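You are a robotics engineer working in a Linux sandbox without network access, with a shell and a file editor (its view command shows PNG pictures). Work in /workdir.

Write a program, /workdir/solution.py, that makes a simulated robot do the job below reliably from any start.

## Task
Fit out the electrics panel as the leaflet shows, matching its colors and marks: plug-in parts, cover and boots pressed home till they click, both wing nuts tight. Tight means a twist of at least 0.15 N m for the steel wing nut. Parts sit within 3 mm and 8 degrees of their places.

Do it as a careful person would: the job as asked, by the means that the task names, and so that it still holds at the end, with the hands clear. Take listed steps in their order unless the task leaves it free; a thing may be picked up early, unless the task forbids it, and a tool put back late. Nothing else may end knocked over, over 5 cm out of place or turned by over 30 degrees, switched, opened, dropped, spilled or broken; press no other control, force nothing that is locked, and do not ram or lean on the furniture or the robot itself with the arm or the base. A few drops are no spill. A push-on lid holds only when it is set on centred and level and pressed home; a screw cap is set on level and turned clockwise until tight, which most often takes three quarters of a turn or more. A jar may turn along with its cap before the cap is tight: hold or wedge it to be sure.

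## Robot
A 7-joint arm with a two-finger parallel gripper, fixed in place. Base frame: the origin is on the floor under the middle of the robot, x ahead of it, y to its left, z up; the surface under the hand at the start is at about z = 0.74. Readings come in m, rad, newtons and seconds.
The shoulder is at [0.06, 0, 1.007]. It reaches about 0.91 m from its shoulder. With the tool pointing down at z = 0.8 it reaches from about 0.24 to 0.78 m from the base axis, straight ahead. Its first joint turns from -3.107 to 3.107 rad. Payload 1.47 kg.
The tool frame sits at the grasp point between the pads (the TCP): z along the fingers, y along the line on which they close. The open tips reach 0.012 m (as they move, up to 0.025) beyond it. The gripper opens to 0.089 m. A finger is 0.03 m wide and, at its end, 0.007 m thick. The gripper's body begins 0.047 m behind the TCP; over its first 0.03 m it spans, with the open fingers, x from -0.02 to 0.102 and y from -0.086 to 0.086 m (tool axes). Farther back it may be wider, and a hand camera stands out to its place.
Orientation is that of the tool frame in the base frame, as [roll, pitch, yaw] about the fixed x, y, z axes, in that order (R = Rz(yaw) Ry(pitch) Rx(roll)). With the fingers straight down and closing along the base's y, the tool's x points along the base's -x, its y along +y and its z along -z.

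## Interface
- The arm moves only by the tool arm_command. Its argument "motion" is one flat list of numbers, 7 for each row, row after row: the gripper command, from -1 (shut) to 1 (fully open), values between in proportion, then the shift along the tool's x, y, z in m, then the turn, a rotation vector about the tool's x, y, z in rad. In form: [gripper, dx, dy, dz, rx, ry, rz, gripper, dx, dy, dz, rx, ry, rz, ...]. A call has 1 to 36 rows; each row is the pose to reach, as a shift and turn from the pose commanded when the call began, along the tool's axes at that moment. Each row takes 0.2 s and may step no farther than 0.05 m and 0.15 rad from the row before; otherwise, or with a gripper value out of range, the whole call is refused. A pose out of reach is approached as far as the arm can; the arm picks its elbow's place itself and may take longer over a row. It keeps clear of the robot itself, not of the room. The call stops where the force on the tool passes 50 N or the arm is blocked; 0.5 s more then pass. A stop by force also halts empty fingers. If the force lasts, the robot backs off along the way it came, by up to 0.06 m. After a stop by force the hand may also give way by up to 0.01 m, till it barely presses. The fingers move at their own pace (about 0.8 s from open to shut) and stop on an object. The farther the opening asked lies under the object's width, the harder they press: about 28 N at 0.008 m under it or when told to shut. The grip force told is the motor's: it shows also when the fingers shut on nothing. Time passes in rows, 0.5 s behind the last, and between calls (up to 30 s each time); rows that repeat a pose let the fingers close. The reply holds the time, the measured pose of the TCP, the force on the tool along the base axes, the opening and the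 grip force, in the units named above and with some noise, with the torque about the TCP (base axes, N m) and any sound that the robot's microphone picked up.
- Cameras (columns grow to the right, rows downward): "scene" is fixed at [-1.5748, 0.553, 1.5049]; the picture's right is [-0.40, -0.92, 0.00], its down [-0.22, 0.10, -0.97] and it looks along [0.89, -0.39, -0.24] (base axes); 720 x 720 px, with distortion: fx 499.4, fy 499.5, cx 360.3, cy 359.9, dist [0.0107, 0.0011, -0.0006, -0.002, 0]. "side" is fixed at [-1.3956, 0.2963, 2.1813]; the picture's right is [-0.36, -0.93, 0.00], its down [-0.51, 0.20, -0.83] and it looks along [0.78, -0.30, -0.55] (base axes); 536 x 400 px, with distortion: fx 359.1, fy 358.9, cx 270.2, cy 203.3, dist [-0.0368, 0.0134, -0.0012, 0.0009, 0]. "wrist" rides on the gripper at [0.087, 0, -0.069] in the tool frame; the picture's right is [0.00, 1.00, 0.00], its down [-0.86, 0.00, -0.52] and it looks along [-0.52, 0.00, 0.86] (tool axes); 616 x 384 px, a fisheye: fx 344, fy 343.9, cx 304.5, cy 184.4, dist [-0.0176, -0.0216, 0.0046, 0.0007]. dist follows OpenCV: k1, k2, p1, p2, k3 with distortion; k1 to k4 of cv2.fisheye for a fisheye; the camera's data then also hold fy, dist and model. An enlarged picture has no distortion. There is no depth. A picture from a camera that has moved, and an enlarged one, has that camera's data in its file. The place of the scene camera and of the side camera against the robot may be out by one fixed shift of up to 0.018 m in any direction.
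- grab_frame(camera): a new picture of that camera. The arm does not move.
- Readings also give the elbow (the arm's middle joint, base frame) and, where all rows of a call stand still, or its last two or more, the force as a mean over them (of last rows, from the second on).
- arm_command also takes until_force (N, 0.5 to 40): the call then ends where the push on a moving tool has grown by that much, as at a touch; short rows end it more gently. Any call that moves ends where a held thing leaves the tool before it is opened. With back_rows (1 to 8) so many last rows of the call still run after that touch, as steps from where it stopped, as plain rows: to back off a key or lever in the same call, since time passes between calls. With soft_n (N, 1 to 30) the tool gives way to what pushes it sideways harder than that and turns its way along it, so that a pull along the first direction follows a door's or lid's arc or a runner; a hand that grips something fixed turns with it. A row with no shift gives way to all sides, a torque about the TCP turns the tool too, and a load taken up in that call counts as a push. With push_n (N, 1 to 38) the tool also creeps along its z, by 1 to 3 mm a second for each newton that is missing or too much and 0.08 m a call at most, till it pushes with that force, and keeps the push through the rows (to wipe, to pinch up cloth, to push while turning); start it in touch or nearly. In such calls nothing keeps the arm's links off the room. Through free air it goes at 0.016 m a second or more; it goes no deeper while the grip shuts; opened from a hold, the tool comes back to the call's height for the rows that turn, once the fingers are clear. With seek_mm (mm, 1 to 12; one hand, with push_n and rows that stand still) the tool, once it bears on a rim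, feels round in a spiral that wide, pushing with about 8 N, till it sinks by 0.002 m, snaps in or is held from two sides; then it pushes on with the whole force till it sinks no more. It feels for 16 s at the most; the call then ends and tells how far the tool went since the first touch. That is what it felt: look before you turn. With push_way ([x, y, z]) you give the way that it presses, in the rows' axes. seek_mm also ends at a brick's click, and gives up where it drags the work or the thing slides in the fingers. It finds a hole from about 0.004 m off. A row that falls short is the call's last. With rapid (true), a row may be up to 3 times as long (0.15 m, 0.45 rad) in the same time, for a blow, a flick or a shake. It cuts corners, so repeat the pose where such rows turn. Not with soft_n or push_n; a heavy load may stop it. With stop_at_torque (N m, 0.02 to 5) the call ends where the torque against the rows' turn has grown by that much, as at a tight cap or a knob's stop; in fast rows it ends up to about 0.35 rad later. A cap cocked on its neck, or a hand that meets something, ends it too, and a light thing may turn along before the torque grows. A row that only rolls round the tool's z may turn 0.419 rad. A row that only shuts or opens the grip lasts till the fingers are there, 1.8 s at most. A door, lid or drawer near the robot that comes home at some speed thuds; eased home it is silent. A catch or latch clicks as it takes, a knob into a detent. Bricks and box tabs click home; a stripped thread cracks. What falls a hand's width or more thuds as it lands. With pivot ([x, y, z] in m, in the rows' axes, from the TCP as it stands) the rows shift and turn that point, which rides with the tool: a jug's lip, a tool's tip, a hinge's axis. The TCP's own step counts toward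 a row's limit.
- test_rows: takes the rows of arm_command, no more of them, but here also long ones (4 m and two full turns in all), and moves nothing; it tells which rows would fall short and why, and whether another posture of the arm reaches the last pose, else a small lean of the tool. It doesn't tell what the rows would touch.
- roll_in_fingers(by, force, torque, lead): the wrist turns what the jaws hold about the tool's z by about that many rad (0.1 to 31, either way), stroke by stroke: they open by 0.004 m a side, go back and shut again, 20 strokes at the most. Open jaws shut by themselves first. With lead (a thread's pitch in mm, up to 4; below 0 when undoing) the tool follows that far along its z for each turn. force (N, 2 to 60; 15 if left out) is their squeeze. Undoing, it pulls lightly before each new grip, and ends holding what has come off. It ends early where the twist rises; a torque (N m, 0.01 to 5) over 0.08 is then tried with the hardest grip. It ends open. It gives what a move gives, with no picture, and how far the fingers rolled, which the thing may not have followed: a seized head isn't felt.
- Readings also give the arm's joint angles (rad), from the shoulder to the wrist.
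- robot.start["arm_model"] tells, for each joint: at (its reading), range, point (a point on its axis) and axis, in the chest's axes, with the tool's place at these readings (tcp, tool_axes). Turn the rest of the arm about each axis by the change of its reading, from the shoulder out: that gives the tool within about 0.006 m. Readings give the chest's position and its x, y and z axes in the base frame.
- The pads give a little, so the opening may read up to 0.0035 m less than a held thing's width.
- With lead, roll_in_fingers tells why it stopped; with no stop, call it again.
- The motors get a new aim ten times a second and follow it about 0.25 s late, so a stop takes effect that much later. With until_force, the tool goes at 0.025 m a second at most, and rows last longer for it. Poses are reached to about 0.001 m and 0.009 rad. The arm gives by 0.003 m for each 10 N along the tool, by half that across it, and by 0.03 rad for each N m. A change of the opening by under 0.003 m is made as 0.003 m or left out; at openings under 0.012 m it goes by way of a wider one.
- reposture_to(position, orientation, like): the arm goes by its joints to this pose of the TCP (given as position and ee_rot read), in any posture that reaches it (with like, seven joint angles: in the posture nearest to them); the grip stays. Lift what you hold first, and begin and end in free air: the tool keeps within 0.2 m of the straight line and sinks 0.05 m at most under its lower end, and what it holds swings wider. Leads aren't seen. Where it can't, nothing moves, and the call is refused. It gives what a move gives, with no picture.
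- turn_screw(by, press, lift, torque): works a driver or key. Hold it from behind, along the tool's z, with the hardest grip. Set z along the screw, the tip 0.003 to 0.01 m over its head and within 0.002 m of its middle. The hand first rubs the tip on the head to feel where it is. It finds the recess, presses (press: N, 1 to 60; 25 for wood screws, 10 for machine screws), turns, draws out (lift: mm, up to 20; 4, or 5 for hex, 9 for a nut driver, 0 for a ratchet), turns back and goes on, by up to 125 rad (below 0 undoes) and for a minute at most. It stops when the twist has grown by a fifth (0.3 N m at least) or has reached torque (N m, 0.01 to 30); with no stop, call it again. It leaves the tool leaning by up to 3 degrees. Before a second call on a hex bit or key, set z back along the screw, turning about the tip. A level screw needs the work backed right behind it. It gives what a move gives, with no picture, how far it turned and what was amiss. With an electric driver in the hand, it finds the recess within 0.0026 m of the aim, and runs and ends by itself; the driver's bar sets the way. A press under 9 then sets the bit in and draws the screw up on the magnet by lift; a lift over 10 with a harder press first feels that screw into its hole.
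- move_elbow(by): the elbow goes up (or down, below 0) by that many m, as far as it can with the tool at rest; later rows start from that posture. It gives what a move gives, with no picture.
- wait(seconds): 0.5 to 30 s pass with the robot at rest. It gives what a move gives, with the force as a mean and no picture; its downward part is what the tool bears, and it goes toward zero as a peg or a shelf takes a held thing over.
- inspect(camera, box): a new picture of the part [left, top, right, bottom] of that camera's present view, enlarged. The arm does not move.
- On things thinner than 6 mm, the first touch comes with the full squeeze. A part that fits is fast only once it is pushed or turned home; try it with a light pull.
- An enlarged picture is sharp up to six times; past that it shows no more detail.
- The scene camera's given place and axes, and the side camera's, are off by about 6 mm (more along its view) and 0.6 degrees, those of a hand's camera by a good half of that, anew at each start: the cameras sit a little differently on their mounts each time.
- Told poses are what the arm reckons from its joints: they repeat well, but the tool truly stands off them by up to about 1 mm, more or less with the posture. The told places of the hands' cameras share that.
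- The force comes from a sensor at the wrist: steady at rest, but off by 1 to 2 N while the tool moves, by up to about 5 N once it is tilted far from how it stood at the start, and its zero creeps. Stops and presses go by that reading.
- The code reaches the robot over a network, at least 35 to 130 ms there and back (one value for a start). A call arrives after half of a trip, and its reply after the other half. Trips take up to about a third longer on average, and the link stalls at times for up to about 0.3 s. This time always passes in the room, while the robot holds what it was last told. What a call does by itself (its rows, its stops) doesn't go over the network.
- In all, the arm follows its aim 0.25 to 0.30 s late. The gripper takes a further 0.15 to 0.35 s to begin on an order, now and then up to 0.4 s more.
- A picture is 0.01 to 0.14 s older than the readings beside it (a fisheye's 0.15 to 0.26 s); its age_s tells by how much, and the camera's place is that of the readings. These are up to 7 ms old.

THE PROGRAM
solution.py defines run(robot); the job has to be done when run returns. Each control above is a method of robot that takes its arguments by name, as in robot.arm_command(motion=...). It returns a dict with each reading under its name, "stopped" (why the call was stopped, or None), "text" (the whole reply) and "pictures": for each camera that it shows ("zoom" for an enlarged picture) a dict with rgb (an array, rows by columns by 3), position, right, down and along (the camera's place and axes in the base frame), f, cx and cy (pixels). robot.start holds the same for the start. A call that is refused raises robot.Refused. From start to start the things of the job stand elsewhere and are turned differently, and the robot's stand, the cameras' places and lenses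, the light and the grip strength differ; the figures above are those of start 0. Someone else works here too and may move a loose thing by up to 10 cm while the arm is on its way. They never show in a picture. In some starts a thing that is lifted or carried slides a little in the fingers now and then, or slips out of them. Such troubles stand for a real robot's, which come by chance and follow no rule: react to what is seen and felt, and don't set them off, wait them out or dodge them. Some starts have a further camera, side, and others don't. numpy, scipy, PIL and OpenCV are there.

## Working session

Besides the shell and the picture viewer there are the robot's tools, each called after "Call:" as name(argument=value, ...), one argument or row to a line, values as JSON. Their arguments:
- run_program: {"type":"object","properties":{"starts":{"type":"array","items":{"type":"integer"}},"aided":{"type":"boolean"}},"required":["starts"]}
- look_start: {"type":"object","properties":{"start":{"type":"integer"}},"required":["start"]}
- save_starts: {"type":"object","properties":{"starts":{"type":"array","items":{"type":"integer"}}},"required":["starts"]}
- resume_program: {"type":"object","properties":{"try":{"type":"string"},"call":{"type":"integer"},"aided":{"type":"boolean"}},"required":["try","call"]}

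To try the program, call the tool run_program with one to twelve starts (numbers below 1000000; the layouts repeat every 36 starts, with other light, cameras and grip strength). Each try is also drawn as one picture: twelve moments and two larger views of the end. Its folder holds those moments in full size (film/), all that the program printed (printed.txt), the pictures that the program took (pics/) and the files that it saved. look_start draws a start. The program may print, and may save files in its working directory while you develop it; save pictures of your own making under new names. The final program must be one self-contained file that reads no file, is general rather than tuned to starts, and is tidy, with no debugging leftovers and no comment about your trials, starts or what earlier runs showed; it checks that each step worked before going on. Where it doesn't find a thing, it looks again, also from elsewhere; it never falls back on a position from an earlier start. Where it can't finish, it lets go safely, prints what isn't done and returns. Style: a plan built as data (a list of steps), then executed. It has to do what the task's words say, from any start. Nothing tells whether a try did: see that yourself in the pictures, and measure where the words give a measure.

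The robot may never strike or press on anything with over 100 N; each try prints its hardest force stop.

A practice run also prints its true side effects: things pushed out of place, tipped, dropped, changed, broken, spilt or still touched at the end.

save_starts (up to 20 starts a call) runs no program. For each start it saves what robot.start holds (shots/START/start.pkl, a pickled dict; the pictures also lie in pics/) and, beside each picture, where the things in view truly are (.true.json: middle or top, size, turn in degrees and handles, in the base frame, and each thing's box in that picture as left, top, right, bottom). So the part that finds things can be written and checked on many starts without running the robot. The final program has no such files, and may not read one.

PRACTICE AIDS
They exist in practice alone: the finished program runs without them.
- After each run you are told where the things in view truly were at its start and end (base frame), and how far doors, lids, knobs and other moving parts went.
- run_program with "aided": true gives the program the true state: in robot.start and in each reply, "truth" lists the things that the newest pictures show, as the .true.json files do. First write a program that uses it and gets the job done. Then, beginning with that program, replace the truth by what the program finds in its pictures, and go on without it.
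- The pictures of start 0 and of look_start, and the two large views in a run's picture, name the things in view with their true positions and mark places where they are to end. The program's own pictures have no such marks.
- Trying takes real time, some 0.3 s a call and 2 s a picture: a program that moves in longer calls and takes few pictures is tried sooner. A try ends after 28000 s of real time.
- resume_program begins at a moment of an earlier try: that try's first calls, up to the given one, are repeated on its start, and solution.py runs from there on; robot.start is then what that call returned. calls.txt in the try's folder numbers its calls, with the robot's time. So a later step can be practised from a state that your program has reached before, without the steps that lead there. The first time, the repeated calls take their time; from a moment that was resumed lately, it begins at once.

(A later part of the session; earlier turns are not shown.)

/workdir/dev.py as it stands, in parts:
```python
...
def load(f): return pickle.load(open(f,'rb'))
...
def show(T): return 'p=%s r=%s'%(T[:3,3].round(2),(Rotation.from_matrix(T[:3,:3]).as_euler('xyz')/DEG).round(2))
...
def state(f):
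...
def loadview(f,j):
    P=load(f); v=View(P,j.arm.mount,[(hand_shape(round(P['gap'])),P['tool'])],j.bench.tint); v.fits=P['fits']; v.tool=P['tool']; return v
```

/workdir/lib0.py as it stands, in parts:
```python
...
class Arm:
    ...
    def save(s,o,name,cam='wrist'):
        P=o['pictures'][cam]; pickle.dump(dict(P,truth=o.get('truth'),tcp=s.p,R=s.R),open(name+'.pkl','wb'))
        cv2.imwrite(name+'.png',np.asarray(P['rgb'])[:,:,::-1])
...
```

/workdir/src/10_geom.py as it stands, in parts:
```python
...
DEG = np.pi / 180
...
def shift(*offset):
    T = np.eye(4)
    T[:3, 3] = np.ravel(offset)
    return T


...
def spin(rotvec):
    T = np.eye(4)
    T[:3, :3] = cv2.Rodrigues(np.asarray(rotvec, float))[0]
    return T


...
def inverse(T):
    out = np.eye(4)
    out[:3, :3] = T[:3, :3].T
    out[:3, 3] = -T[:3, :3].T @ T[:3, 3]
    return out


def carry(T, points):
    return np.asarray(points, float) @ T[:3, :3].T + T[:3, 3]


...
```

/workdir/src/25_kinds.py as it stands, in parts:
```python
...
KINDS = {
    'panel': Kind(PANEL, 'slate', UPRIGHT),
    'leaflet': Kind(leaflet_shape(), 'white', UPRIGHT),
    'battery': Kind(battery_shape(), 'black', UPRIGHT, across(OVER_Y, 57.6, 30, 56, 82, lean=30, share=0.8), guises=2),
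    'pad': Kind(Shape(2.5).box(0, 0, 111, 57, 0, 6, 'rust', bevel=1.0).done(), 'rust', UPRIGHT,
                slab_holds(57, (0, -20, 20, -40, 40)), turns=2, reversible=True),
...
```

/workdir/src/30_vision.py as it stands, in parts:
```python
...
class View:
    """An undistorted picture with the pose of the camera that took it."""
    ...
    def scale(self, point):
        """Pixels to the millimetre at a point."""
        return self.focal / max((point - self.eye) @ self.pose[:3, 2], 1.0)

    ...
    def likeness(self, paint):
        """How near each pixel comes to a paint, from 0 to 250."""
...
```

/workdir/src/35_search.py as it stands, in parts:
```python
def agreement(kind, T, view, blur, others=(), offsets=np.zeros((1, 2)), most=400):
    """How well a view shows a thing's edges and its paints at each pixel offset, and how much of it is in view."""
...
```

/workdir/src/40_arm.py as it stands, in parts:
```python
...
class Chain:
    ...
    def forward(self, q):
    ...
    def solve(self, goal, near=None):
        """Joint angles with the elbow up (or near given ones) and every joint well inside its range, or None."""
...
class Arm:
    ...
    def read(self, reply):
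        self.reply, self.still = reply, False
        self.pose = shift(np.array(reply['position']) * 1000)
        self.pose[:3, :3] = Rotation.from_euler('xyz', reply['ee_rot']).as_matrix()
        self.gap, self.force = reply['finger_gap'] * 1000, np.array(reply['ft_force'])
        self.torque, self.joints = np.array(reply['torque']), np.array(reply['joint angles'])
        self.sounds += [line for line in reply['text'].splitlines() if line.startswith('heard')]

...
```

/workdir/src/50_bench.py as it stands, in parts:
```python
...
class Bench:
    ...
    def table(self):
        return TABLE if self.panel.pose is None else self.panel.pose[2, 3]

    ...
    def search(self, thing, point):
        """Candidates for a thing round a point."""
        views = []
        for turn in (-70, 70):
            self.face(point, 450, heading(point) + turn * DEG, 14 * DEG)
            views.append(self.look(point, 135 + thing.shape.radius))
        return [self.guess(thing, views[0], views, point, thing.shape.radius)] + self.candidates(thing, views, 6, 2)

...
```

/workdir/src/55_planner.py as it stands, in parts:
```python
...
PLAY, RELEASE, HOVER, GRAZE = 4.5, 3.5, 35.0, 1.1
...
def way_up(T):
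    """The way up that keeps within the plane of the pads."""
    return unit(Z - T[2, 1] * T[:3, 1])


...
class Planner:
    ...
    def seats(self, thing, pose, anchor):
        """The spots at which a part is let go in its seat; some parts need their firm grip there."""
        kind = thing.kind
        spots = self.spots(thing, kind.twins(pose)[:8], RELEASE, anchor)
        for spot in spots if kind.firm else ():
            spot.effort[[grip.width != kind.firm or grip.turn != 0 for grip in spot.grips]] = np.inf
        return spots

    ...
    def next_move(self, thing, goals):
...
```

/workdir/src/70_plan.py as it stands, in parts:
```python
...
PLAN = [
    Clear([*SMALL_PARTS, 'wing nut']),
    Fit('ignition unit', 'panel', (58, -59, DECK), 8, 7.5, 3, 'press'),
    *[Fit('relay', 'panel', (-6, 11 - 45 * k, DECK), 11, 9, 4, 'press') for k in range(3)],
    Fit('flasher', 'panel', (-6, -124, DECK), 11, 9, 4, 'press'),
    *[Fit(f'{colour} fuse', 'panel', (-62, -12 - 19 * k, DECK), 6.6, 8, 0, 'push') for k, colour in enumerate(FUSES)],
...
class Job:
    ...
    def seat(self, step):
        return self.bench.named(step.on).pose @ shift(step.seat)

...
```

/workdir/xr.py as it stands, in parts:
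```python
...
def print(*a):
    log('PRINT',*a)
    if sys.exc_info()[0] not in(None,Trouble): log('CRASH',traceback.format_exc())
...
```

View /workdir/m.png

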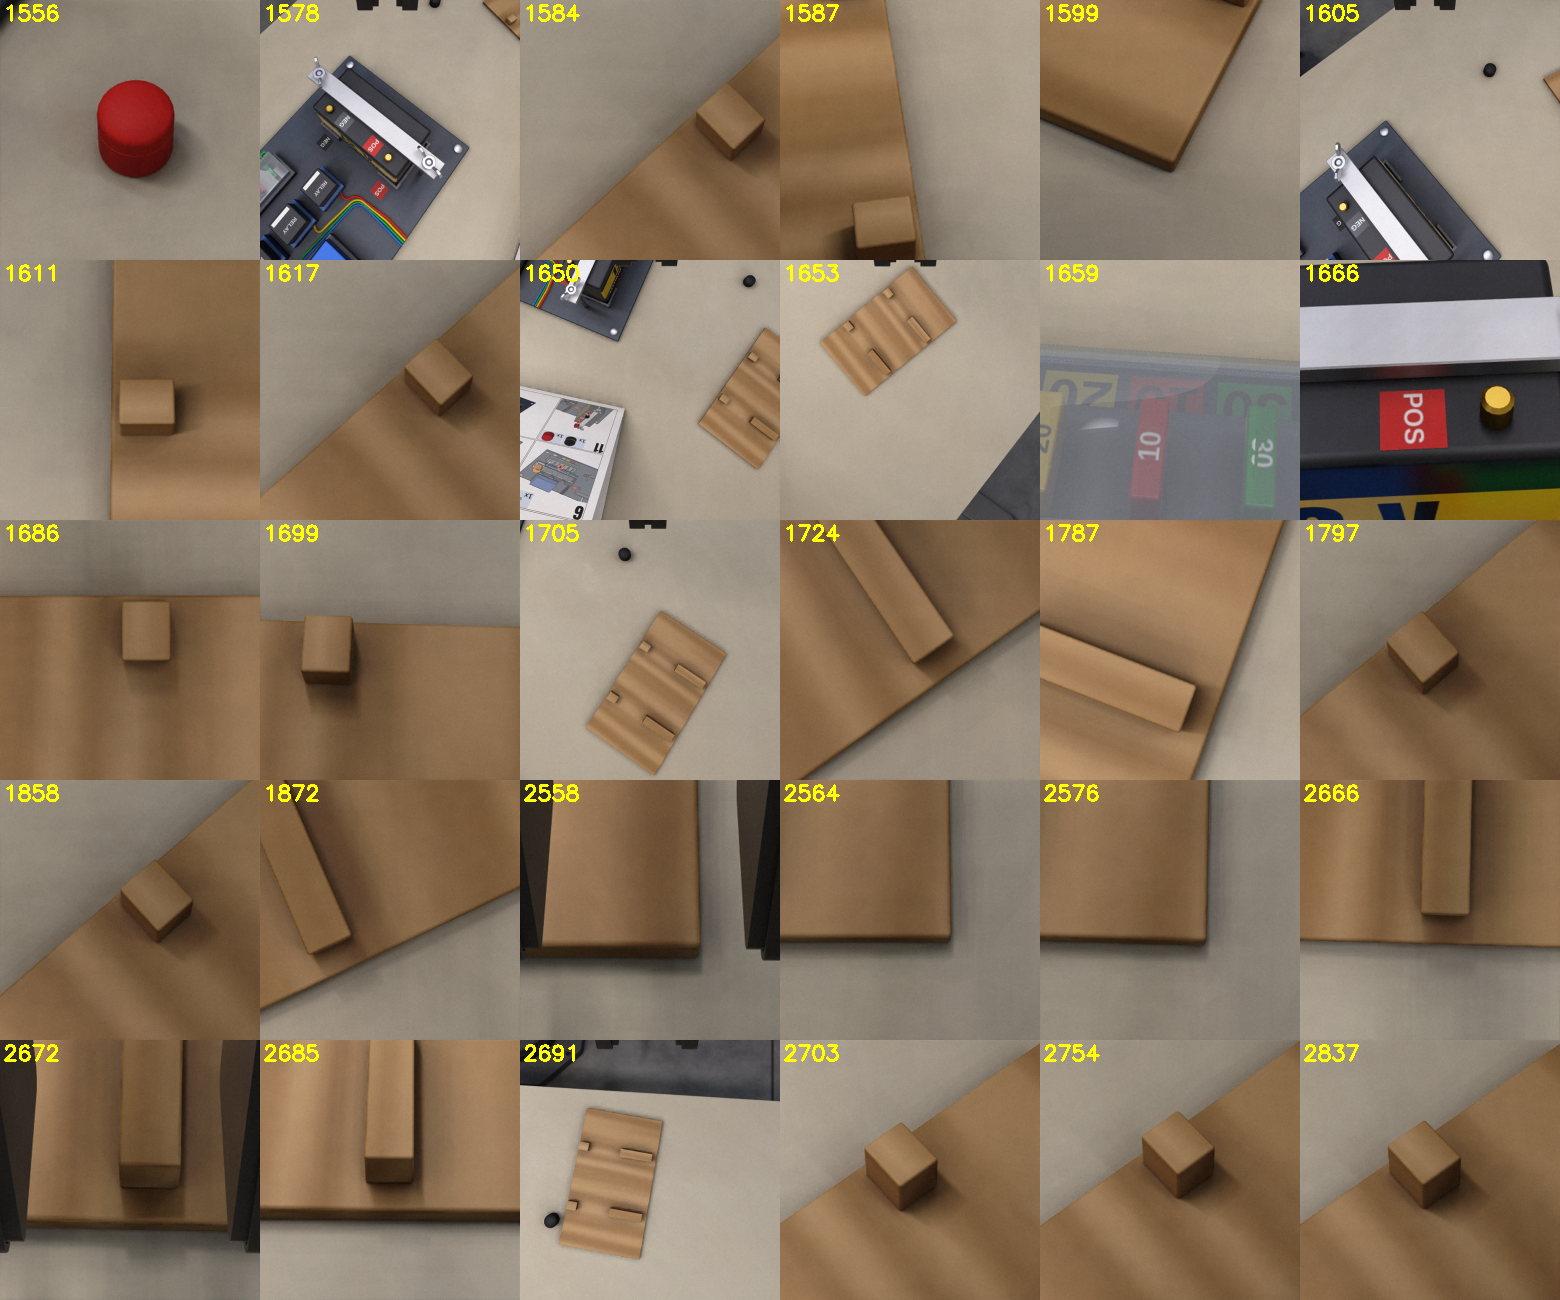

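```bash
cd /workdir; sed -n 1,110p src/30_vision.py; sed -n 1,60p src/35_search.py
```

```text
# ---------------------------------------------------------------- pictures

# Colours as shares of the table's, the spread of their hue and of their lightness, and how far shade deepens
# and glare bleaches them.
PAINTS = {
    'slate': ((0.42, 0.48, 0.62), 0.035, 0.4, None), 'black': ((0.28, 0.29, 0.34), 0.035, 0.5, None),
    'white': ((1.15, 1.21, 1.38), 0.016, 0.3, None), 'metal': ((1.0, 1.06, 1.25), 0.018, 0.6, None),
    'clear': ((0.78, 0.81, 0.87), 0.011, 0.3, None), 'table': ((1.0, 1.0, 1.0), 0.008, 0.4, None),
    'rust': ((0.87, 0.37, 0.27), 0.035, 0.4, None), 'wood': ((0.82, 0.65, 0.47), 0.016, 0.5, None),
    'blue': ((0.33, 0.58, 1.17), 0.035, 0.6, (-0.2, 0.25)), 'red': ((1.05, 0.32, 0.34), 0.03, 0.6, (-0.2, 0.45)),
    'orange': ((1.14, 0.62, 0.19), 0.035, 0.5, (0, 0.2)), 'yellow': ((1.2, 1.1, 0.42), 0.022, 0.5, (-0.3, 0.25)),
    'beige': ((1.11, 0.96, 0.73), 0.012, 0.35, (-0.05, 0.2)), 'green': ((0.37, 0.92, 0.56), 0.04, 0.6, (-0.45, 0.3)),
}


def tone(rgb):
    total = rgb.sum(-1, keepdims=True) + 0.06
    return np.concatenate([(rgb[..., ::2] + 0.02) / total, np.log(total)], -1)


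def table_tint(rgb):
    """The colour of the table, taken as the commonest of the warm, light ones in a picture."""
    pixels = rgb[::4, ::4].reshape(-1, 3).astype(np.float32)
    warmth = pixels[:, 1] - pixels[:, 2] + 0.2 * pixels.sum(1)
    return np.median(pixels[warmth >= np.percentile(warmth, 70)], axis=0)


def camera_pose(picture):
    T = shift(np.asarray(picture['position']) * 1000)
    T[:3, :3] = Rotation.from_matrix(np.column_stack([picture[axis] for axis in ('right', 'down', 'along')])).as_matrix()
    return T


class View:
    """An undistorted picture with the pose of the camera that took it."""

    def __init__(self, picture, mount=np.eye(4), cover=(), tint=None):
        self.rgb = np.asarray(picture['rgb'], np.uint8)
        self.tint = tint if tint is not None else table_tint(self.rgb)
        self.told = camera_pose(picture)
        self.focal, self.centre = picture['f'], np.array([picture['cx'], picture['cy']])
        self.cover = list(cover)
        self.layers = {}
        self.lines = np.full((*self.rgb.shape[:2], 2), 100, np.uint8)
        self.remount(mount)

    def remount(self, mount):
        self.pose = self.told @ mount
        self.eye = self.pose[:3, 3]

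    def project(self, points):
        local = (points - self.eye) @ self.pose[:3, :3]
        return local[..., :2] / np.maximum(local[..., 2:], 1.0) * self.focal + self.centre

    def rays(self, pixels):
        flat = (np.asarray(pixels, float) - self.centre) / self.focal
        return np.concatenate([flat, np.ones_like(flat[..., :1])], -1) @ self.pose[:3, :3].T

    def ground(self, pixels, height):
        rays = self.rays(pixels)
        return self.eye + rays * ((height - self.eye[2]) / np.minimum(rays[..., 2:], -1e-3))

    def scale(self, point):
        """Pixels to the millimetre at a point."""
        return self.focal / max((point - self.eye) @ self.pose[:3, 2], 1.0)

    def holds(self, pixels, border=2):
        size = np.array(self.rgb.shape[1::-1])
        return ((pixels > border) & (pixels < size - 1 - border)).all(-1)

    def slopes(self, pixels, blur):
        """Colour gradients at some pixels; the root evens them out between dark and bright things."""
        blur = 2 ** (round(2 * np.log2(np.clip(blur, 1, 12))) / 2)
        stride = round(blur / 1.25)
        if blur not in self.layers:
            soft = cv2.GaussianBlur(16 * np.sqrt(self.rgb + np.float32(8)), (0, 0), blur)
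            self.layers[blur] = [np.rint(cv2.Sobel(soft, cv2.CV_32F, *d)[::stride, ::stride] * 16 * blur).astype(np.int16)
                                 for d in ((1, 0), (0, 1))]
        return [sample(layer, pixels / stride) / np.float32(128) for layer in self.layers[blur]]

    def likeness(self, paint):
        """How near each pixel comes to a paint, from 0 to 250."""
        if paint not in self.layers:
            colour, hue, light, gloss = PAINTS[paint]
            pure = tone(np.array(colour))
            glare = (tone(np.array(PAINTS['white'][0])) - pure) * (1, 1, 0)
            root = np.linalg.cholesky(np.linalg.inv(np.diag([hue, hue, light]) ** 2 + np.outer(glare, glare) * 0.2 ** 2)).T / 2
            off, glare = cv2.transform(self.tones(), np.column_stack([root, -root @ pure])), np.float32(root @ glare)
            if gloss:
                off -= np.clip(off @ glare / (glare @ glare), *gloss)[..., None] * glare
            self.layers[paint] = np.rint(250 / (1 + cv2.transform(off * off, np.ones((1, 3)))) ** 2).astype(np.uint8)
        return self.layers[paint]

    def tones(self):
        if 'tone' not in self.layers:
            self.layers['tone'] = tone(cv2.GaussianBlur(self.rgb / np.float32(self.tint), (0, 0), 1.0)).astype(np.float16)
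        return self.layers['tone'].astype(np.float32)

    def contrast(self, pixels, normals, blur):
        """Strength of the edges that cross the normals at these pixels."""
        dx, dy = self.slopes(pixels, blur)
        nx, ny = normals[..., :1].astype(np.float32), normals[..., 1:].astype(np.float32)
        across, along = (np.sqrt(np.einsum('...i,...i', v, v)) for v in (dx * nx + dy * ny, dy * nx - dx * ny))
        return np.maximum(across - 1.5 * along, 0)

    def busyness(self, scale):
        """How near each pixel is to edges that no known thing accounts for, from 0 to 250."""
        if 'busy' not in self.layers:


def agreement(kind, T, view, blur, others=(), offsets=np.zeros((1, 2)), most=400):
    """How well a view shows a thing's edges and its paints at each pixel offset, and how much of it is in view."""
    points, pixels, normals, outer = (a[::1 + len(a) // most] for a in view.edges(kind.shape, T, others))
    spots, weights, paints = kind.shape.faces(T, view.eye, [*view.cover, *others])
    spots = view.project(spots)
    weights = weights * view.holds(spots)
    if len(points) < 5 or not weights.any():
        return np.zeros((2, len(offsets))), 0.0
    pixels = pixels + offsets[:, None]
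    strength = view.contrast(pixels, normals, blur * view.scale(points.mean(0))) ** 2
    support = strength / (strength + kind.edge ** 2) * view.novelty(pixels, normals)
    shares = np.where(outer, 1.0, 0.4)[:, None] * (normals @ np.linalg.eigh(normals.T @ normals)[1]) ** 2
    edges = np.sqrt((support @ shares.sum(1) / shares.sum()) * (support @ shares / (shares.sum(0) + 1e-9)).min(1))
    colours = sum(sample(view.likeness(paint), spots[paints == paint] + offsets[:, None]) @ weights[paints == paint]
                  for paint in set(paints))
    return np.array([edges, colours / 250 / weights.sum()]), weights.sum()


def rating(kind, T, views, others=(), play=0.8):
    """How well the views agree with a thing at this pose, from 0 to 1; each view may be off by some play."""
    total, weight = np.zeros(2), 1e-6
    for view in views:
        steps = np.linspace(-play, play, 5) * view.scale(T[:3, 3])
        shares, seen = agreement(kind, T, view, 0.3, others, np.array(list(itertools.product(steps, steps))), 200)
        total, weight = total + seen * shares[:, shares[0].argmax()], weight + seen
    return total[0] / weight * np.sqrt(total[1] / weight)


def exposure(shape, T, views, others):
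    """Falls from 1 toward 0 where most of a thing would be hidden, or outside the picture, in all views."""
    shares = [0.0]
    for view in views:
        points, weights, _ = shape.faces(T, view.eye, others)
        shares.append(weights @ view.holds(view.project(points)) / shape.faces(T, view.eye)[1].sum())
    return min(1.0, 1.6 * max(shares))


def ranked(rated):
    return sorted(rated, key=lambda item: -item[0])


def slide(kind, T, view, moves, blur, others=(), most=70):
    """A pose shifted by that one of the moves at which a view agrees with it best, and how well it does."""
    middle = carry(T, kind.shape.middle)
    edges, colours = agreement(kind, T, view, blur, others, view.project(middle + moves) - view.project(middle), most)[0]
    merits = edges * np.sqrt(colours)
    return merits.max(), shift(moves[merits.argmax()]) @ T


def lattice(reach, grain, T=np.eye(4)):
    """Shifts in the plane of a frame's x and y."""
    steps = np.arange(-(reach // grain), reach // grain + 1) * grain
    return np.array([(x, y, 0) for x in steps for y in steps]) @ T[:3, :3].T


def sweep(kind, view, ground, reach, others=()):
    """The likeliest rough poses of a thing on a patch of ground, with their odds: a few usual ones and one of each odd sort."""
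    grain = kind.shape.radius / 11
```

```bash
cd /workdir; sed -n 45,100p dev.py | cut -c1-240; grep -h -B8 'refused a move' runs/053_start171/log.txt runs/053_start177/log.txt | cut -c1-170 | head -40; ls runs/057_start267/film; grep -n -A22 '^1130 ' runs/057_start267/calls.txt | tr '\n' ';'
```

```text
    a=Arm(type('R',(),dict(start=load(f'/workdir/shots/{st}/start.pkl')))); b=Bench(a); b.panel.pose=D['panel']; a.mount=D['mount']
    V=[View(P,D['mount'],[(hand_shape(round(P['gap'])),P['tool'])]) for P in D['log']]
    b.tint=np.median([v.tint for v in V[7:17]],0); b.tints=[v.tint for v in V]
    for v in V: v.tint=b.tint
    from tr import truth
    tr={}
    for t in D['truth']+truth(st): tr[(NAMES.get(t['name'],t['name']),tuple(t['centre']))]=t
    return D,b,V,tr
def state(f):
    S=load(f); S['start']['pictures']['wrist']['rgb']=np.zeros((384,616,3),np.uint8)
    j=Job(type('R',(),dict(start=S['start'],Refused=KeyError))); a,b=j.arm,j.bench; a.mount,a.opening,b.tint=S['mount'],S['opening'],S['tint']
    b.things=[]
    for n,T,fx in S['things']:
        t=Thing(n,T); t.fixed=fx; b.things.append(t)
    for t,f in zip(b.things,S.get('handled',())): t.handled=f
    b.panel=b.things[0]; k,j.hands.seating,j.hands.width=S['hands']; j.hands.load=None if k is None else b.things[k]
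    return j
def loadview(f,j):
    P=load(f); v=View(P,j.arm.mount,[(hand_shape(round(P['gap'])),P['tool'])],j.bench.tint); v.fits=P['fits']; v.tool=P['tool']; return v
   #562 t966 arm3  p[-120.1  387.5   67.5] F[-0.8 -0.3 -0.7] M[ 0.02 -0.14  0.01] g34.1  
take(cover) -> None pick L10d cpu0.1
   #563 t967 arm1  p[-120.6  387.9   89.9] F[-1.  -0.2 -0.5] M[ 0.02 -0.17  0.01] g34.1  
   #564 t969 rep  p[-141.   377.2   89.3] F[-1.1 -0.1 -0.9] M[-0.03 -0.2   0.06] g34.1  
   REFUSED reposture_to it found no way there; nothing moved [ 1.78  0.73  0.02  1.46 -0.56  1.43 -0.11] [ 2.04  1.01 -0.08  1.24 -0.86  1.75  0.76]
   REFUSED reposture_to it found no way there; nothing moved [ 1.78  0.73  0.02  1.46 -0.56  1.43 -0.11] [ 1.91  0.87 -0.03  1.35 -0.71  1.59  0.33]
   #565 t970 rep  p[-142.5  377.4   83.5] F[-1.  -0.4 -0.5] M[ 0.01 -0.13  0.08] g34.1  
   REFUSED reposture_to it found no way there; nothing moved [ 1.87  0.8  -0.04  1.4  -0.62  1.5   0.1 ] [ 1.91  0.87 -0.03  1.35 -0.71  1.59  0.33]
bring TROUBLE the arm refused a move (it found no way there; nothing moved)
PRINT trying again: the arm refused a move (it found no way there; nothing moved)
--
   #677 t1120 arm3  p[-126.8  384.5   67.1] F[-0.9 -0.6 -0.2] M[ 0.1  -0.15 -0.03] g34.1  
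take(cover) -> None pick L10u cpu0.1
   #678 t1121 arm1  p[-127.1  384.4   90.1] F[-1.  -0.4 -0.4] M[ 0.05 -0.17 -0.05] g34.1  
   #679 t1123 rep  p[-168.4  376.4   89.6] F[-0.8 -0.4 -0.7] M[ 0.03 -0.15  0.03] g34.1  
   REFUSED reposture_to it found no way there; nothing moved [ 1.68  0.63  0.08  1.56 -0.37  1.35 -1.81] [ 2.01  1.01 -0.03  1.23 -0.9   1.77 -2.36]
   #680 t1124 rep  p[-158.2  373.9   75.9] F[-1.  -0.4 -0.3] M[ 0.03 -0.12  0.07] g34.1  
   REFUSED reposture_to it found no way there; nothing moved [ 1.81  0.82  0.07  1.39 -0.66  1.57 -2.08] [ 2.01  1.01 -0.03  1.23 -0.9   1.77 -2.36]
   REFUSED reposture_to it found no way there; nothing moved [ 1.81  0.82  0.07  1.39 -0.66  1.57 -2.08] [ 1.91  0.92  0.02  1.31 -0.78  1.67 -2.22]
bring TROUBLE the arm refused a move (it found no way there; nothing moved)
PRINT trying again: the arm refused a move (it found no way there; nothing moved)
--
   #724 t1184 arm3  p[-125.3  398.9   67.6] F[-1.  -0.1 -0.3] M[ 0.01 -0.15 -0.01] g34.1  
take(cover) -> None pick L10d cpu0.1
   #725 t1184 arm1  p[-125.1  398.8   89.8] F[-0.7 -0.2 -0.3] M[ 0.03 -0.1  -0.01] g34.1  
   #726 t1186 rep  p[-143.3  383.7   89.7] F[-0.9  0.  -0.3] M[-0.01 -0.13  0.02] g34.1  
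   REFUSED reposture_to it found no way there; nothing moved [ 1.82  0.72 -0.02  1.47 -0.54  1.4  -0.25] [ 2.04  1.01 -0.08  1.24 -0.86  1.75  0.77]
   REFUSED reposture_to it found no way there; nothing moved [ 1.82  0.72 -0.02  1.47 -0.54  1.4  -0.25] [ 1.93  0.86 -0.05  1.36 -0.7   1.57  0.26]
   #727 t1188 rep  p[-144.2  382.6   85. ] F[-0.8 -0.3 -0.2] M[ 0.02 -0.1   0.05] g34.1  
   REFUSED reposture_to it found no way there; nothing moved [ 1.91  0.79 -0.09  1.41 -0.59  1.47 -0.02] [ 1.93  0.86 -0.05  1.36 -0.7   1.57  0.26]
bring TROUBLE the arm refused a move (it found no way there; nothing moved)
PRINT trying again: the arm refused a move (it found no way there; nothing moved)
--
take(cover) -> None pick L0 cpu0.2
   #422 t667 arm1  p[-138.8  295.9   87.9] F[ 0.5  0.1 -0.3] M[0.01 0.07 0.01] g34.0  
   #423 t670 rep  p[-158.7  293.6   88.5] F[ 0.3  0.6 -0.3] M[-0.05  0.06 -0.04] g34.0  
   REFUSED reposture_to it found no way there; nothing moved [ 1.71  0.45  0.    1.86 -0.32  1.35 -0.58] [ 1.96  0.86 -0.07  1.48 -0.65  1.83  1.04]
   #424 t672 rep  p[-152.4  290.6   80.6] F[ 0.5  0.3 -0.9] M[-0.06  0.03 -0.05] g34.0  
   REFUSED reposture_to it found no way there; nothing moved [ 1.81  0.66 -0.    1.67 -0.5   1.59  0.24] [ 1.96  0.86 -0.07  1.48 -0.65  1.83  1.04]
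   #425 t673 rep  p[-148.1  293.4   82.2] F[ 0.   0.4 -0.3] M[-0.03  0.05 -0.02] g34.0  
00_0s.png
01_54s.png
02_147s.png
03_231s.png
04_357s.png
05_548s.png
06_753s.png
07_1031s.png
08_1271s.png
09_1565s.png
10_1828s.png
11_2144s.png
1130:1130 1649.0 s inspect;1131-1131 1651.8 s reposture_to;1132-1132 1652.9 s wait;1133-1133 1653.0 s inspect;1134-1134 1655.9 s reposture_to;1135-1135 1657.2 s reposture_to;1136-1136 1658.5 s arm_command;1137-1137 1660.0 s reposture_to;1138-1138 1661.1 s wait;1139-1139 1661.1 s inspect;1140-1140 1664.0 s reposture_to;1141-1141 1665.1 s wait;1142-1142 1665.2 s inspect;1143-1143 1669.7 s reposture_to;1144-1144 1671.0 s reposture_to;1145-1145 1672.3 s arm_command;1146-1146 1673.8 s reposture_to;1147-1147 1674.9 s wait;1148-1148 1675.0 s inspect;1149-1149 1677.9 s reposture_to;1150-1150 1679.0 s wait;1151-1151 1679.0 s inspect;1152-1152 1682.3 s reposture_to;
```

```bash
cd /workdir; ls -d runs/*start159 runs/*start51 runs/*start87 runs/*start123 runs/*start195 2>/dev/null; grep -E 'snapshot.*step 1[567]|next_move\(wing|take\(wing|examine\(wing' runs/*start159/log.txt | cut -c1-170; cat > t80.py <<'EOF'
from dev import *
import re
d=glob.glob('runs/*start159')[0]; n=re.search(r'snapshot (\d+) after step 16',open(d+'/log.txt').read()).group(1)
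j=state(d+'/state%s.pkl'%n); b=j.bench; P=b.panel.pose; c=j.arm.chain
nut=[t for t in b.things if t.name=='wing nut' and not t.fixed][0]; print(show(nut.pose),show(inverse(P)@nut.pose))
for w in (0,0.5,1,1.5,2,2,2,2):
    j.planner.whim=w
    m=j.planner.next_move(nut,j.planner.seats(nut,j.seat(PLAN[17]),b.panel)); T=nut.pose@m.hold; H=shift(HOVER*way_up(T))@T; q=c.solve(H); _,pts,_=c.forward(q)
    print(w,round(m.cost,1),show(inverse(P)@m.spot.pose),q,'tcp',H[:3,3].round(),'wrist',pts[5].round(),'cam',carry(H,(87,0,-69)).round())
EOF
python3 t80.py
```

```text
runs/045_start51
runs/052_start159
=== snapshot 1145 after step 15 bar t 1596 real 1467 cpu 208 MB 461
examine(wing nut) -> 0.69 p[-153.6  194.6    6.7] r[ 90.    0.8 -82.9] TRUE[-0.1  0.5 -0.9] tilt90 cpu0.5
next_move(wing nut) -> move 0.0 w34 -> L0 p[ -5.8 -26.2  57.5] r[90.  0. -0.]  cpu4.6
take(wing nut) -> None pick L0 cpu0.2
examine(wing nut) -> 0.51 p[ -9.2 -26.7  57.6] r[ 90.1 -10.1   8.5] TRUE[ 0.2 -0.4 -1. ] tilt90 cpu6.9
next_move(wing nut) -> move 2.5 w34 -> L20d p[-5.7 10.4 51. ] r[   0.    -0.  -179.9]  cpu1.7
take(wing nut) -> None pick L70u R9 cpu0.2
examine(wing nut) -> 0.55 p[-5.  10.7 51. ] r[  -0.1    0.  -174.7] TRUE[-0.4  0.4  0.2] tilt0 cpu5.6
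next_move(wing nut) -> move 0.4 w3 -> L0 p[ 70.  95. 103.] r[  0.   0. 180.]  cpu0.0
examine(wing nut) -> 0.55 p[-5.2 10.9 51. ] r[  -0.1    0.  -174.6] TRUE[-0.   0.4  0.2] tilt0 cpu6.7
next_move(wing nut) -> move 1.1 w3 -> L0 p[ 70.  95. 103.] r[  0.   0. 180.]  cpu0.0
take(wing nut) -> None pick L0 cpu0.2
=== snapshot 1277 after step 16 wing nut t 1824 real 1693 cpu 239 MB 461
examine(wing nut) -> 0.54 p[-169.6  274.2    6.8] r[90.1  0.1  8.8] TRUE[-0.1  0.2 -0.9] tilt90 cpu1.5
next_move(wing nut) -> move 2.5 w34 -> L70u p[ -5.8 -34.6  51. ] r[  0.  -0. 180.]  cpu1.7
take(wing nut) -> None pick L20d cpu0.2
examine(wing nut) -> 0.53 p[ -7.7 -34.2  51. ] r[  -0.1    0.  -178.4] TRUE[ 0.6 -0.1  0.2] tilt0 cpu6.1
next_move(wing nut) -> move 0.4 w3 -> L0 p[-70.  95. 103.] r[  0.   0. 180.]  cpu0.0
take(wing nut) -> None pick L0 cpu0.2
=== snapshot 1372 after step 17 wing nut t 1986 real 1856 cpu 252 MB 461
p=[113.27 380.1  747.72] r=[89.74  2.9  53.26] p=[-169.35  273.06    7.59] r=[89.81  2.85  7.93]
0 2.6 p=[-5.67 10.44 50.97] r=[   0.01   -0.   -179.93] [ 1.21  0.02 -0.    2.6   0.94  0.65  1.05] tcp [126. 374. 806.] wrist [ 166.  277. 1042.] cam [215. 309. 822.]
0.5 3.1 p=[-5.67 10.44 50.97] r=[   0.01   -0.   -179.93] [ 1.21  0.02 -0.    2.6   0.94  0.65  1.05] tcp [126. 374. 806.] wrist [ 166.  277. 1042.] cam [215. 309. 822.]
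1 2.8 p=[ -5.84 -34.62  51.01] r=[  0.    -0.01 179.98] [ 1.29  0.   -0.    2.6   0.67  0.56  1.36] tcp [125. 375. 804.] wrist [ 143.  284. 1046.] cam [211. 313. 840.]
1.5 4.8 p=[-5.67 10.44 50.97] r=[   0.01   -0.   -179.93] [ 1.21  0.02 -0.    2.6   0.94  0.65  1.05] tcp [126. 374. 806.] wrist [ 166.  277. 1042.] cam [215. 309. 822.]
2 4.7 p=[ -5.84 -34.62  51.01] r=[  0.    -0.01 179.98] [ 1.21  0.02 -0.    2.6   0.94  0.65  1.05] tcp [126. 374. 806.] wrist [ 166.  277. 1042.] cam [215. 309. 822.]
2 0.6 p=[-9.88 17.71 57.5 ] r=[89.99  0.01 30.07] [ 1.38  0.04  0.01  2.52  0.03  0.63 -1.13] tcp [125. 375. 804.] wrist [ 116.  311. 1054.] cam [ 57. 430. 872.]
2 4.4 p=[-5.67 10.44 50.97] r=[   0.01   -0.   -179.93] [ 1.21  0.02 -0.    2.6   0.94  0.65  1.05] tcp [126. 374. 806.] wrist [ 166.  277. 1042.] cam [215. 309. 822.]
2 0.9 p=[-5.68 18.84 57.5 ] r=[89.99  0.    0.07] [ 1.36  0.01 -0.    2.57  0.34  0.56 -1.43] tcp [120. 379. 805.] wrist [ 124.  297. 1049.] cam [ 63. 426. 887.]
```

```bash
cd /workdir; python3 - <<'EOF'
import cv2,numpy as np
a=[cv2.imread('runs/057_start267/film/'+f) for f in ('09_1565s.png','10_1828s.png')]
print(a[0].shape)
cv2.imwrite('m.png',np.hstack([cv2.resize(i[120:560,60:500],None,fx=1.6,fy=1.6) for i in a]))
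EOF
```

```text
(400, 640, 3)
```

View /workdir/m.png

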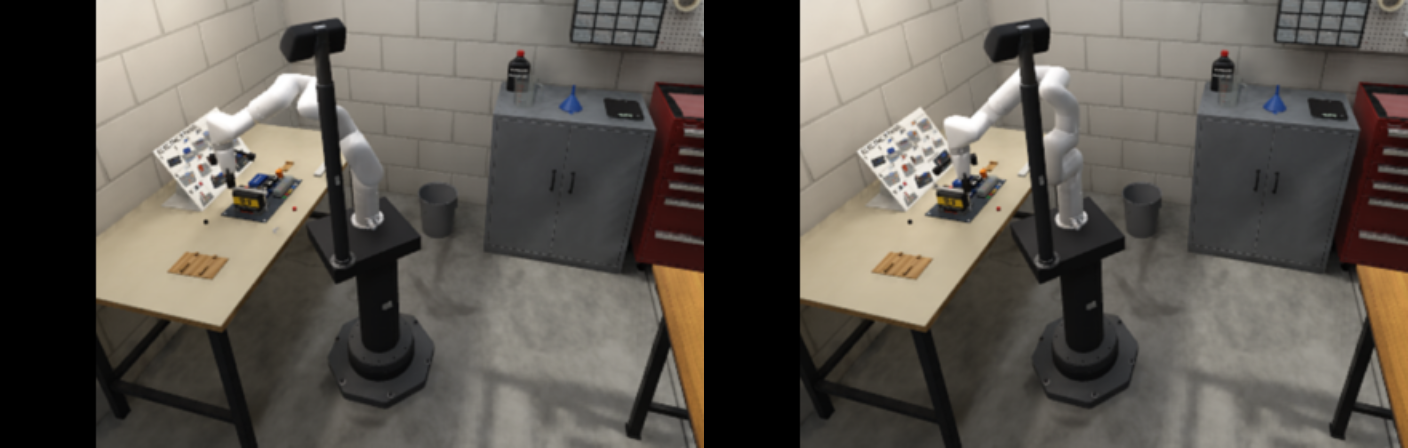

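```bash
cd /workdir; cat > t80.py <<'EOF'
from dev import *
import re
d=glob.glob('runs/*start159')[0]; n=re.search(r'snapshot (\d+) after step 16',open(d+'/log.txt').read()).group(1)
j=state(d+'/state%s.pkl'%n); b=j.bench; P=b.panel.pose; c=j.arm.chain; a=j.arm
nut=[t for t in b.things if t.name=='wing nut' and not t.fixed][0]
nut.pose=shift(175,330,b.table()+6.6)@spin(-38*DEG*Z)@spin(90*DEG*X); nut.pose[:3,3]-=(carry(nut.pose,nut.shape.middle)-(175,330,0))*(1,1,0); print(show(inverse(P)@nut.pose))
for w in (0,0.5,1,1.5,2,2,2,2):
    j.planner.whim=w
    m=j.planner.next_move(nut,j.planner.seats(nut,j.seat(PLAN[17]),b.panel)); T=nut.pose@m.hold; H=shift(HOVER*way_up(T))@T; q=c.solve(H); _,pts,_=c.forward(q)
    print(w,round(m.cost,1),show(inverse(P)@m.spot.pose),q,'tcp',H[:3,3].round(),'wrist',pts[5].round(),'cam',carry(H,(87,0,-69)).round())
print(c.bounds.T)
EOF
python3 t80.py; python3 - <<'EOF'
import re,glob,numpy as np
Q=[]
for f in glob.glob('/workdir/runs/05[0-5]*/text.txt'):
    for m in re.finditer(r'joint angles: \[([^\]]*)\]',open(f).read()): Q.append(list(map(float,m.group(1).split(','))))
Q=np.array(Q); np.save('/workdir/Q.npy',Q); print(Q.shape,Q.min(0),Q.max(0))
EOF
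```

```text
p=[-153.24  194.91    6.75] r=[ 90.04   0.07 -83.34]
0 2.5 p=[ -5.84 -34.62  51.01] r=[  0.    -0.01 179.98] [ 1.07 -0.17  0.08  2.91 -0.77  0.1  -2.15] tcp [172. 326. 804.] wrist [ 146.  190. 1021.] cam [107. 243. 839.]
0.5 3.0 p=[-5.67 10.44 50.97] r=[   0.01   -0.   -179.93] [ 1.06 -0.14  0.04  2.8  -1.91  0.1  -1.05] tcp [172. 326. 804.] wrist [ 168.  213. 1037.] cam [104. 239. 821.]
1 2.7 p=[ -5.84 -34.62  51.01] r=[  0.    -0.01 179.98] [ 1.07 -0.17  0.08  2.91 -0.77  0.1  -2.15] tcp [172. 326. 804.] wrist [ 146.  190. 1021.] cam [107. 243. 839.]
1.5 4.7 p=[-5.67 10.44 50.97] r=[   0.01   -0.   -179.93] [ 1.06 -0.14  0.04  2.8  -1.91  0.1  -1.05] tcp [172. 326. 804.] wrist [ 168.  213. 1037.] cam [104. 239. 821.]
2 4.6 p=[ -5.84 -34.62  51.01] r=[  0.    -0.01 179.98] [ 1.06 -0.14  0.04  2.8  -1.91  0.1  -1.05] tcp [172. 326. 804.] wrist [ 168.  213. 1037.] cam [104. 239. 821.]
2 0.6 p=[-9.88 17.71 57.5 ] r=[89.99  0.01 30.07] [ 1.24 -0.09 -0.    2.69 -0.    0.54  0.33] tcp [172. 326. 803.] wrist [ 147.  255. 1050.] cam [226. 395. 872.]
2 4.4 p=[-5.67 10.44 50.97] r=[   0.01   -0.   -179.93] [ 1.06 -0.14  0.04  2.8  -1.91  0.1  -1.05] tcp [172. 326. 804.] wrist [ 168.  213. 1037.] cam [104. 239. 821.]
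2 0.8 p=[-5.68 18.84 57.5 ] r=[89.99  0.    0.07] [ 1.21 -0.14  0.03  2.81 -0.17  0.31  0.49] tcp [176. 332. 804.] wrist [ 137.  224. 1035.] cam [222. 390. 887.]
[[-2.93 -1.9  -2.93  0.62 -2.93 -1.54 -2.78]
 [ 2.93  1.94  2.93  3.04  2.93  2.99  2.78]]
(40923, 7) [-1.461 -1.203 -1.482  0.379 -2.908 -1.023 -3.081] [3.007 1.515 1.696 3.046 2.827 2.325 3.081]
```

```bash
cd /workdir; python3 - <<'EOF'
import numpy as np,re,glob
np.set_printoptions(precision=2,suppress=True,linewidth=160)
Q=np.load('Q.npy'); s=Q[(Q[:,3]>2.78)&(np.abs(Q[:,5])<0.3)]; s=np.unique(s.round(1),axis=0); print(len(s)); print(s[::max(1,len(s)//25)])
# refusals of short legs
for f in sorted(glob.glob('runs/05[0-5]*/log.txt')):
    for l in open(f):
        if 'REFUSED' in l:
            a,b=[np.array(x.split(),float) for x in re.findall(r'\[([^\]]*)\]',l)[-2:]]
            if np.abs(a-b).max()<2.9 and 'start171' not in f and 'start177' not in f: print(f[5:17],a,b)
EOF
```

```text
20
[[ 0.1 -0.3 -0.   2.9  0.8  0.3  1.8]
 [ 0.3 -0.1 -0.1  2.9  1.   0.2  1.5]
 [ 0.4 -0.1  0.1  2.8  0.4  0.2  2.6]
 [ 0.5 -0.1 -0.1  2.9  1.1  0.3  1.2]
 [ 0.5 -0.1  0.1  2.8  0.4  0.2  2.6]
 [ 0.5 -0.1  0.1  2.9 -0.4  0.2  0.9]
 [ 0.8 -0.3  0.1  2.9  0.5  0.2  2.4]
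 [ 0.9 -0.1  0.2  2.9 -0.9  0.2  1.5]
 [ 0.9 -0.  -0.   2.8 -0.5  0.3 -1.9]
 [ 1.  -0.2 -0.1  2.9  0.8  0.1  2.2]
 [ 1.  -0.2 -0.   2.9  0.7  0.1  2.2]
 [ 1.1 -0.3  0.1  3.  -0.   0.3  0.3]
 [ 1.1 -0.2 -0.1  2.9  0.7  0.1  2.3]
 [ 1.1 -0.2  0.1  2.9 -0.6  0.3  1.3]
 [ 1.1 -0.1  0.1  3.  -0.1  0.2  0.3]
 [ 1.2 -0.  -0.4  2.8 -0.4  0.  -2.7]
 [ 1.2  0.  -0.2  2.8  1.5  0.   1.6]
 [ 1.2  0.1 -0.4  2.8 -0.6 -0.  -2.6]
 [ 1.3 -0.2 -0.   2.8  1.7  0.2  1.1]
 [ 1.3 -0.1  0.   2.8  1.8  0.2  1. ]]
050_start125 [ 1.63  1.01  0.05  0.56 -0.3   1.34 -2.29] [0.95 0.56 0.   1.21 0.06 1.72 0.16]
050_start125 [ 1.63  1.01  0.05  0.56 -0.3   1.34 -2.29] [ 1.29  0.78  0.03  0.88 -0.12  1.53 -1.06]
051_start145 [-0.84  0.53 -0.03  1.69  0.04  1.27  0.06] [-0.81  0.78  0.01  1.63  0.72  1.77 -2.64]
052_start152 [0.79 0.14 0.03 2.13 0.01 1.22 0.05] [ 0.19  0.79  0.05  1.5   0.91  1.7  -2.42]
052_start158 [ 1.84  0.86  0.01  1.03 -0.02  1.2   0.18] [ 1.9   0.91  0.04  0.97 -0.24  1.2  -1.85]
052_start158 [ 1.84  0.88  0.08  1.   -0.18  1.2  -0.82] [ 1.9   0.91  0.04  0.97 -0.24  1.2  -1.85]
052_start158 [ 1.72  0.94  0.4   0.95 -0.55  1.27 -1.74] [ 1.9   0.91  0.04  0.97 -0.24  1.2  -1.85]
053_start179 [-0.12 -0.74  0.    2.91 -0.04  1.18 -0.16] [-0.4  -0.87  0.    2.98  0.17  1.18  0.77]
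053_start179 [-0.26 -0.8   0.    2.95  0.07  1.18  0.31] [-0.4  -0.87  0.    2.98  0.17  1.18  0.77]
053_start179 [-0.26 -0.8   0.    2.95  0.07  1.18  0.31] [-0.33 -0.84  0.    2.96  0.12  1.18  0.54]
053_start179 [-0.12 -0.74 -0.01  2.91 -0.04  1.18 -0.13] [-0.41 -0.88  0.01  2.99  0.18  1.17  0.81]
053_start179 [-0.27 -0.81  0.    2.95  0.08  1.18  0.34] [-0.41 -0.88  0.01  2.99  0.18  1.17  0.81]
053_start179 [-0.27 -0.81  0.    2.95  0.08  1.18  0.34] [-0.34 -0.84  0.    2.97  0.13  1.17  0.58]
054_start188 [0.8  0.14 0.02 2.13 0.01 1.22 0.05] [ 0.19  0.8   0.05  1.49  0.91  1.7  -2.42]
```

```bash
cd /workdir; cat > t81.py <<'EOF'
# colour share of false boot sightings on the wooden rest vs. true sightings
from dev import *
import json
def parts(kind,T,views,others=()):
    total,weight=np.zeros(2),1e-6
    for view in views:
        steps=np.linspace(-.8,.8,5)*view.scale(T[:3,3]); sh,seen=agreement(kind,T,view,0.3,others,np.array(list(itertools.product(steps,steps))),200)
        total,weight=total+seen*sh[:,sh[0].argmax()],weight+seen
    return total/weight
def pic(d,k):
    P=json.load(open('%s/pics/%03d_zoom.json'%(d,k))); P['rgb']=cv2.imread('%s/pics/%03d_zoom.png'%(d,k))[:,:,::-1]; return P
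d='runs/057_start264'; tint=np.median([View(pic(d,k)).tint for k in (1629,1632,1635,1638,1641,1644,1647,1650,1653,1656)],0); print(tint)
K=KINDS['red boot']
for ks in ((1556,1559),(1584,1587),(1611,1614),(1686,1689),(1724,1727),(1787,1790),(2564,2567),(2666,2669),(2703,2706),(1666,1669),(1659,1662)):
    V=[View(pic(d,k),tint=tint) for k in ks]
    print(ks,'max/mean red likeness in centre',[(int(v.likeness('red')[200:416,200:416].max()),int(v.likeness('red')[250:366,250:366].mean()),int(v.likeness('wood')[250:366,250:366].mean())) for v in V])
# true sightings in dev runs
res=collections.defaultdict(list); import re
for f in sorted(glob.glob('runs/054*/log.txt')+glob.glob('runs/053*/log.txt')):
    dd=f[:-8]; st=sorted(glob.glob(dd+'/state*.pkl'),key=lambda s:int(re.findall(r'(\d+)\.pkl',s)[0])); j=state(st[-1]); ids=sorted(int(v[-8:-4]) for v in glob.glob(dd+'/v*.pkl')); last=0
    for l in open(f):
        m=re.match(r'   #(\d+)',l)
        if m: last=int(m.group(1))
        m=re.match(r'examine\(([a-z ]+)\) -> ([0-9.]+).*TRUE\[([^\]]*)\]',l)
        if m and float(m.group(2))>0.24 and float(m.group(2))<0.5:
            err=np.linalg.norm(np.array(m.group(3).split(),float)); k=min([i for i in ids if i>last],default=None)
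            if k is None: continue
            v=loadview('%s/v%04d.pkl'%(dd,k),j); fs=[x for x in v.fits if x[1]==m.group(1)]
            if fs: res[m.group(1),err<6].append(round(parts(KINDS[m.group(1)],fs[0][2],[v])[1],2))
for k in sorted(res): print(k,sorted(map(float,res[k]))[:14])
EOF
timeout 500 python3 t81.py
```

```text
[185. 173. 155.]
(1556, 1559) max/mean red likeness in centre [(241, 178, 0), (238, 169, 0)]
(1584, 1587) max/mean red likeness in centre [(95, 63, 43), (90, 65, 105)]
(1611, 1614) max/mean red likeness in centre [(96, 76, 169), (96, 71, 110)]
(1686, 1689) max/mean red likeness in centre [(97, 77, 171), (103, 80, 160)]
(1724, 1727) max/mean red likeness in centre [(97, 79, 193), (89, 53, 123)]
(1787, 1790) max/mean red likeness in centre [(101, 87, 150), (102, 81, 162)]
(2564, 2567) max/mean red likeness in centre [(97, 75, 213), (98, 84, 222)]
(2666, 2669) max/mean red likeness in centre [(96, 70, 174), (98, 78, 179)]
(2703, 2706) max/mean red likeness in centre [(97, 62, 132), (99, 46, 78)]
(1666, 1669) max/mean red likeness in centre [(250, 113, 7), (250, 93, 3)]
(1659, 1662) max/mean red likeness in centre [(86, 44, 8), (247, 159, 3)]
('bar', np.False_) [0.26, 0.29, 0.51, 0.8]
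('bar', np.True_) [0.35, 0.35, 0.56, 0.68]
('battery', np.False_) [0.29, 0.31, 0.33, 0.33, 0.39, 0.4, 0.4, 0.42, 0.44, 0.45, 0.46, 0.48, 0.9]
('battery', np.True_) [0.16, 0.18, 0.24, 0.27, 0.32, 0.33, 0.34, 0.35, 0.39, 0.41, 0.43, 0.46]
('beige fuse', np.True_) [0.28, 0.36, 0.4, 0.42, 0.44, 0.44]
('black boot', np.False_) [0.4, 0.49, 0.78, 0.91, 0.93, 0.96]
('black boot', np.True_) [0.2, 0.21, 0.23, 0.23, 0.23, 0.26, 0.26, 0.28, 0.29, 0.3, 0.32, 0.32, 0.34, 0.38]
('ignition unit', np.False_) [0.2]
('pad', np.False_) [0.76]
('red boot', np.False_) [0.13, 0.14, 0.15, 0.38, 0.41, 0.43, 0.63, 0.64]
('red boot', np.True_) [0.3, 0.42, 0.47, 0.52]
('white fuse', np.True_) [0.4, 0.41, 0.45, 0.47, 0.5, 0.52, 0.53, 0.53, 0.54, 0.62]
```

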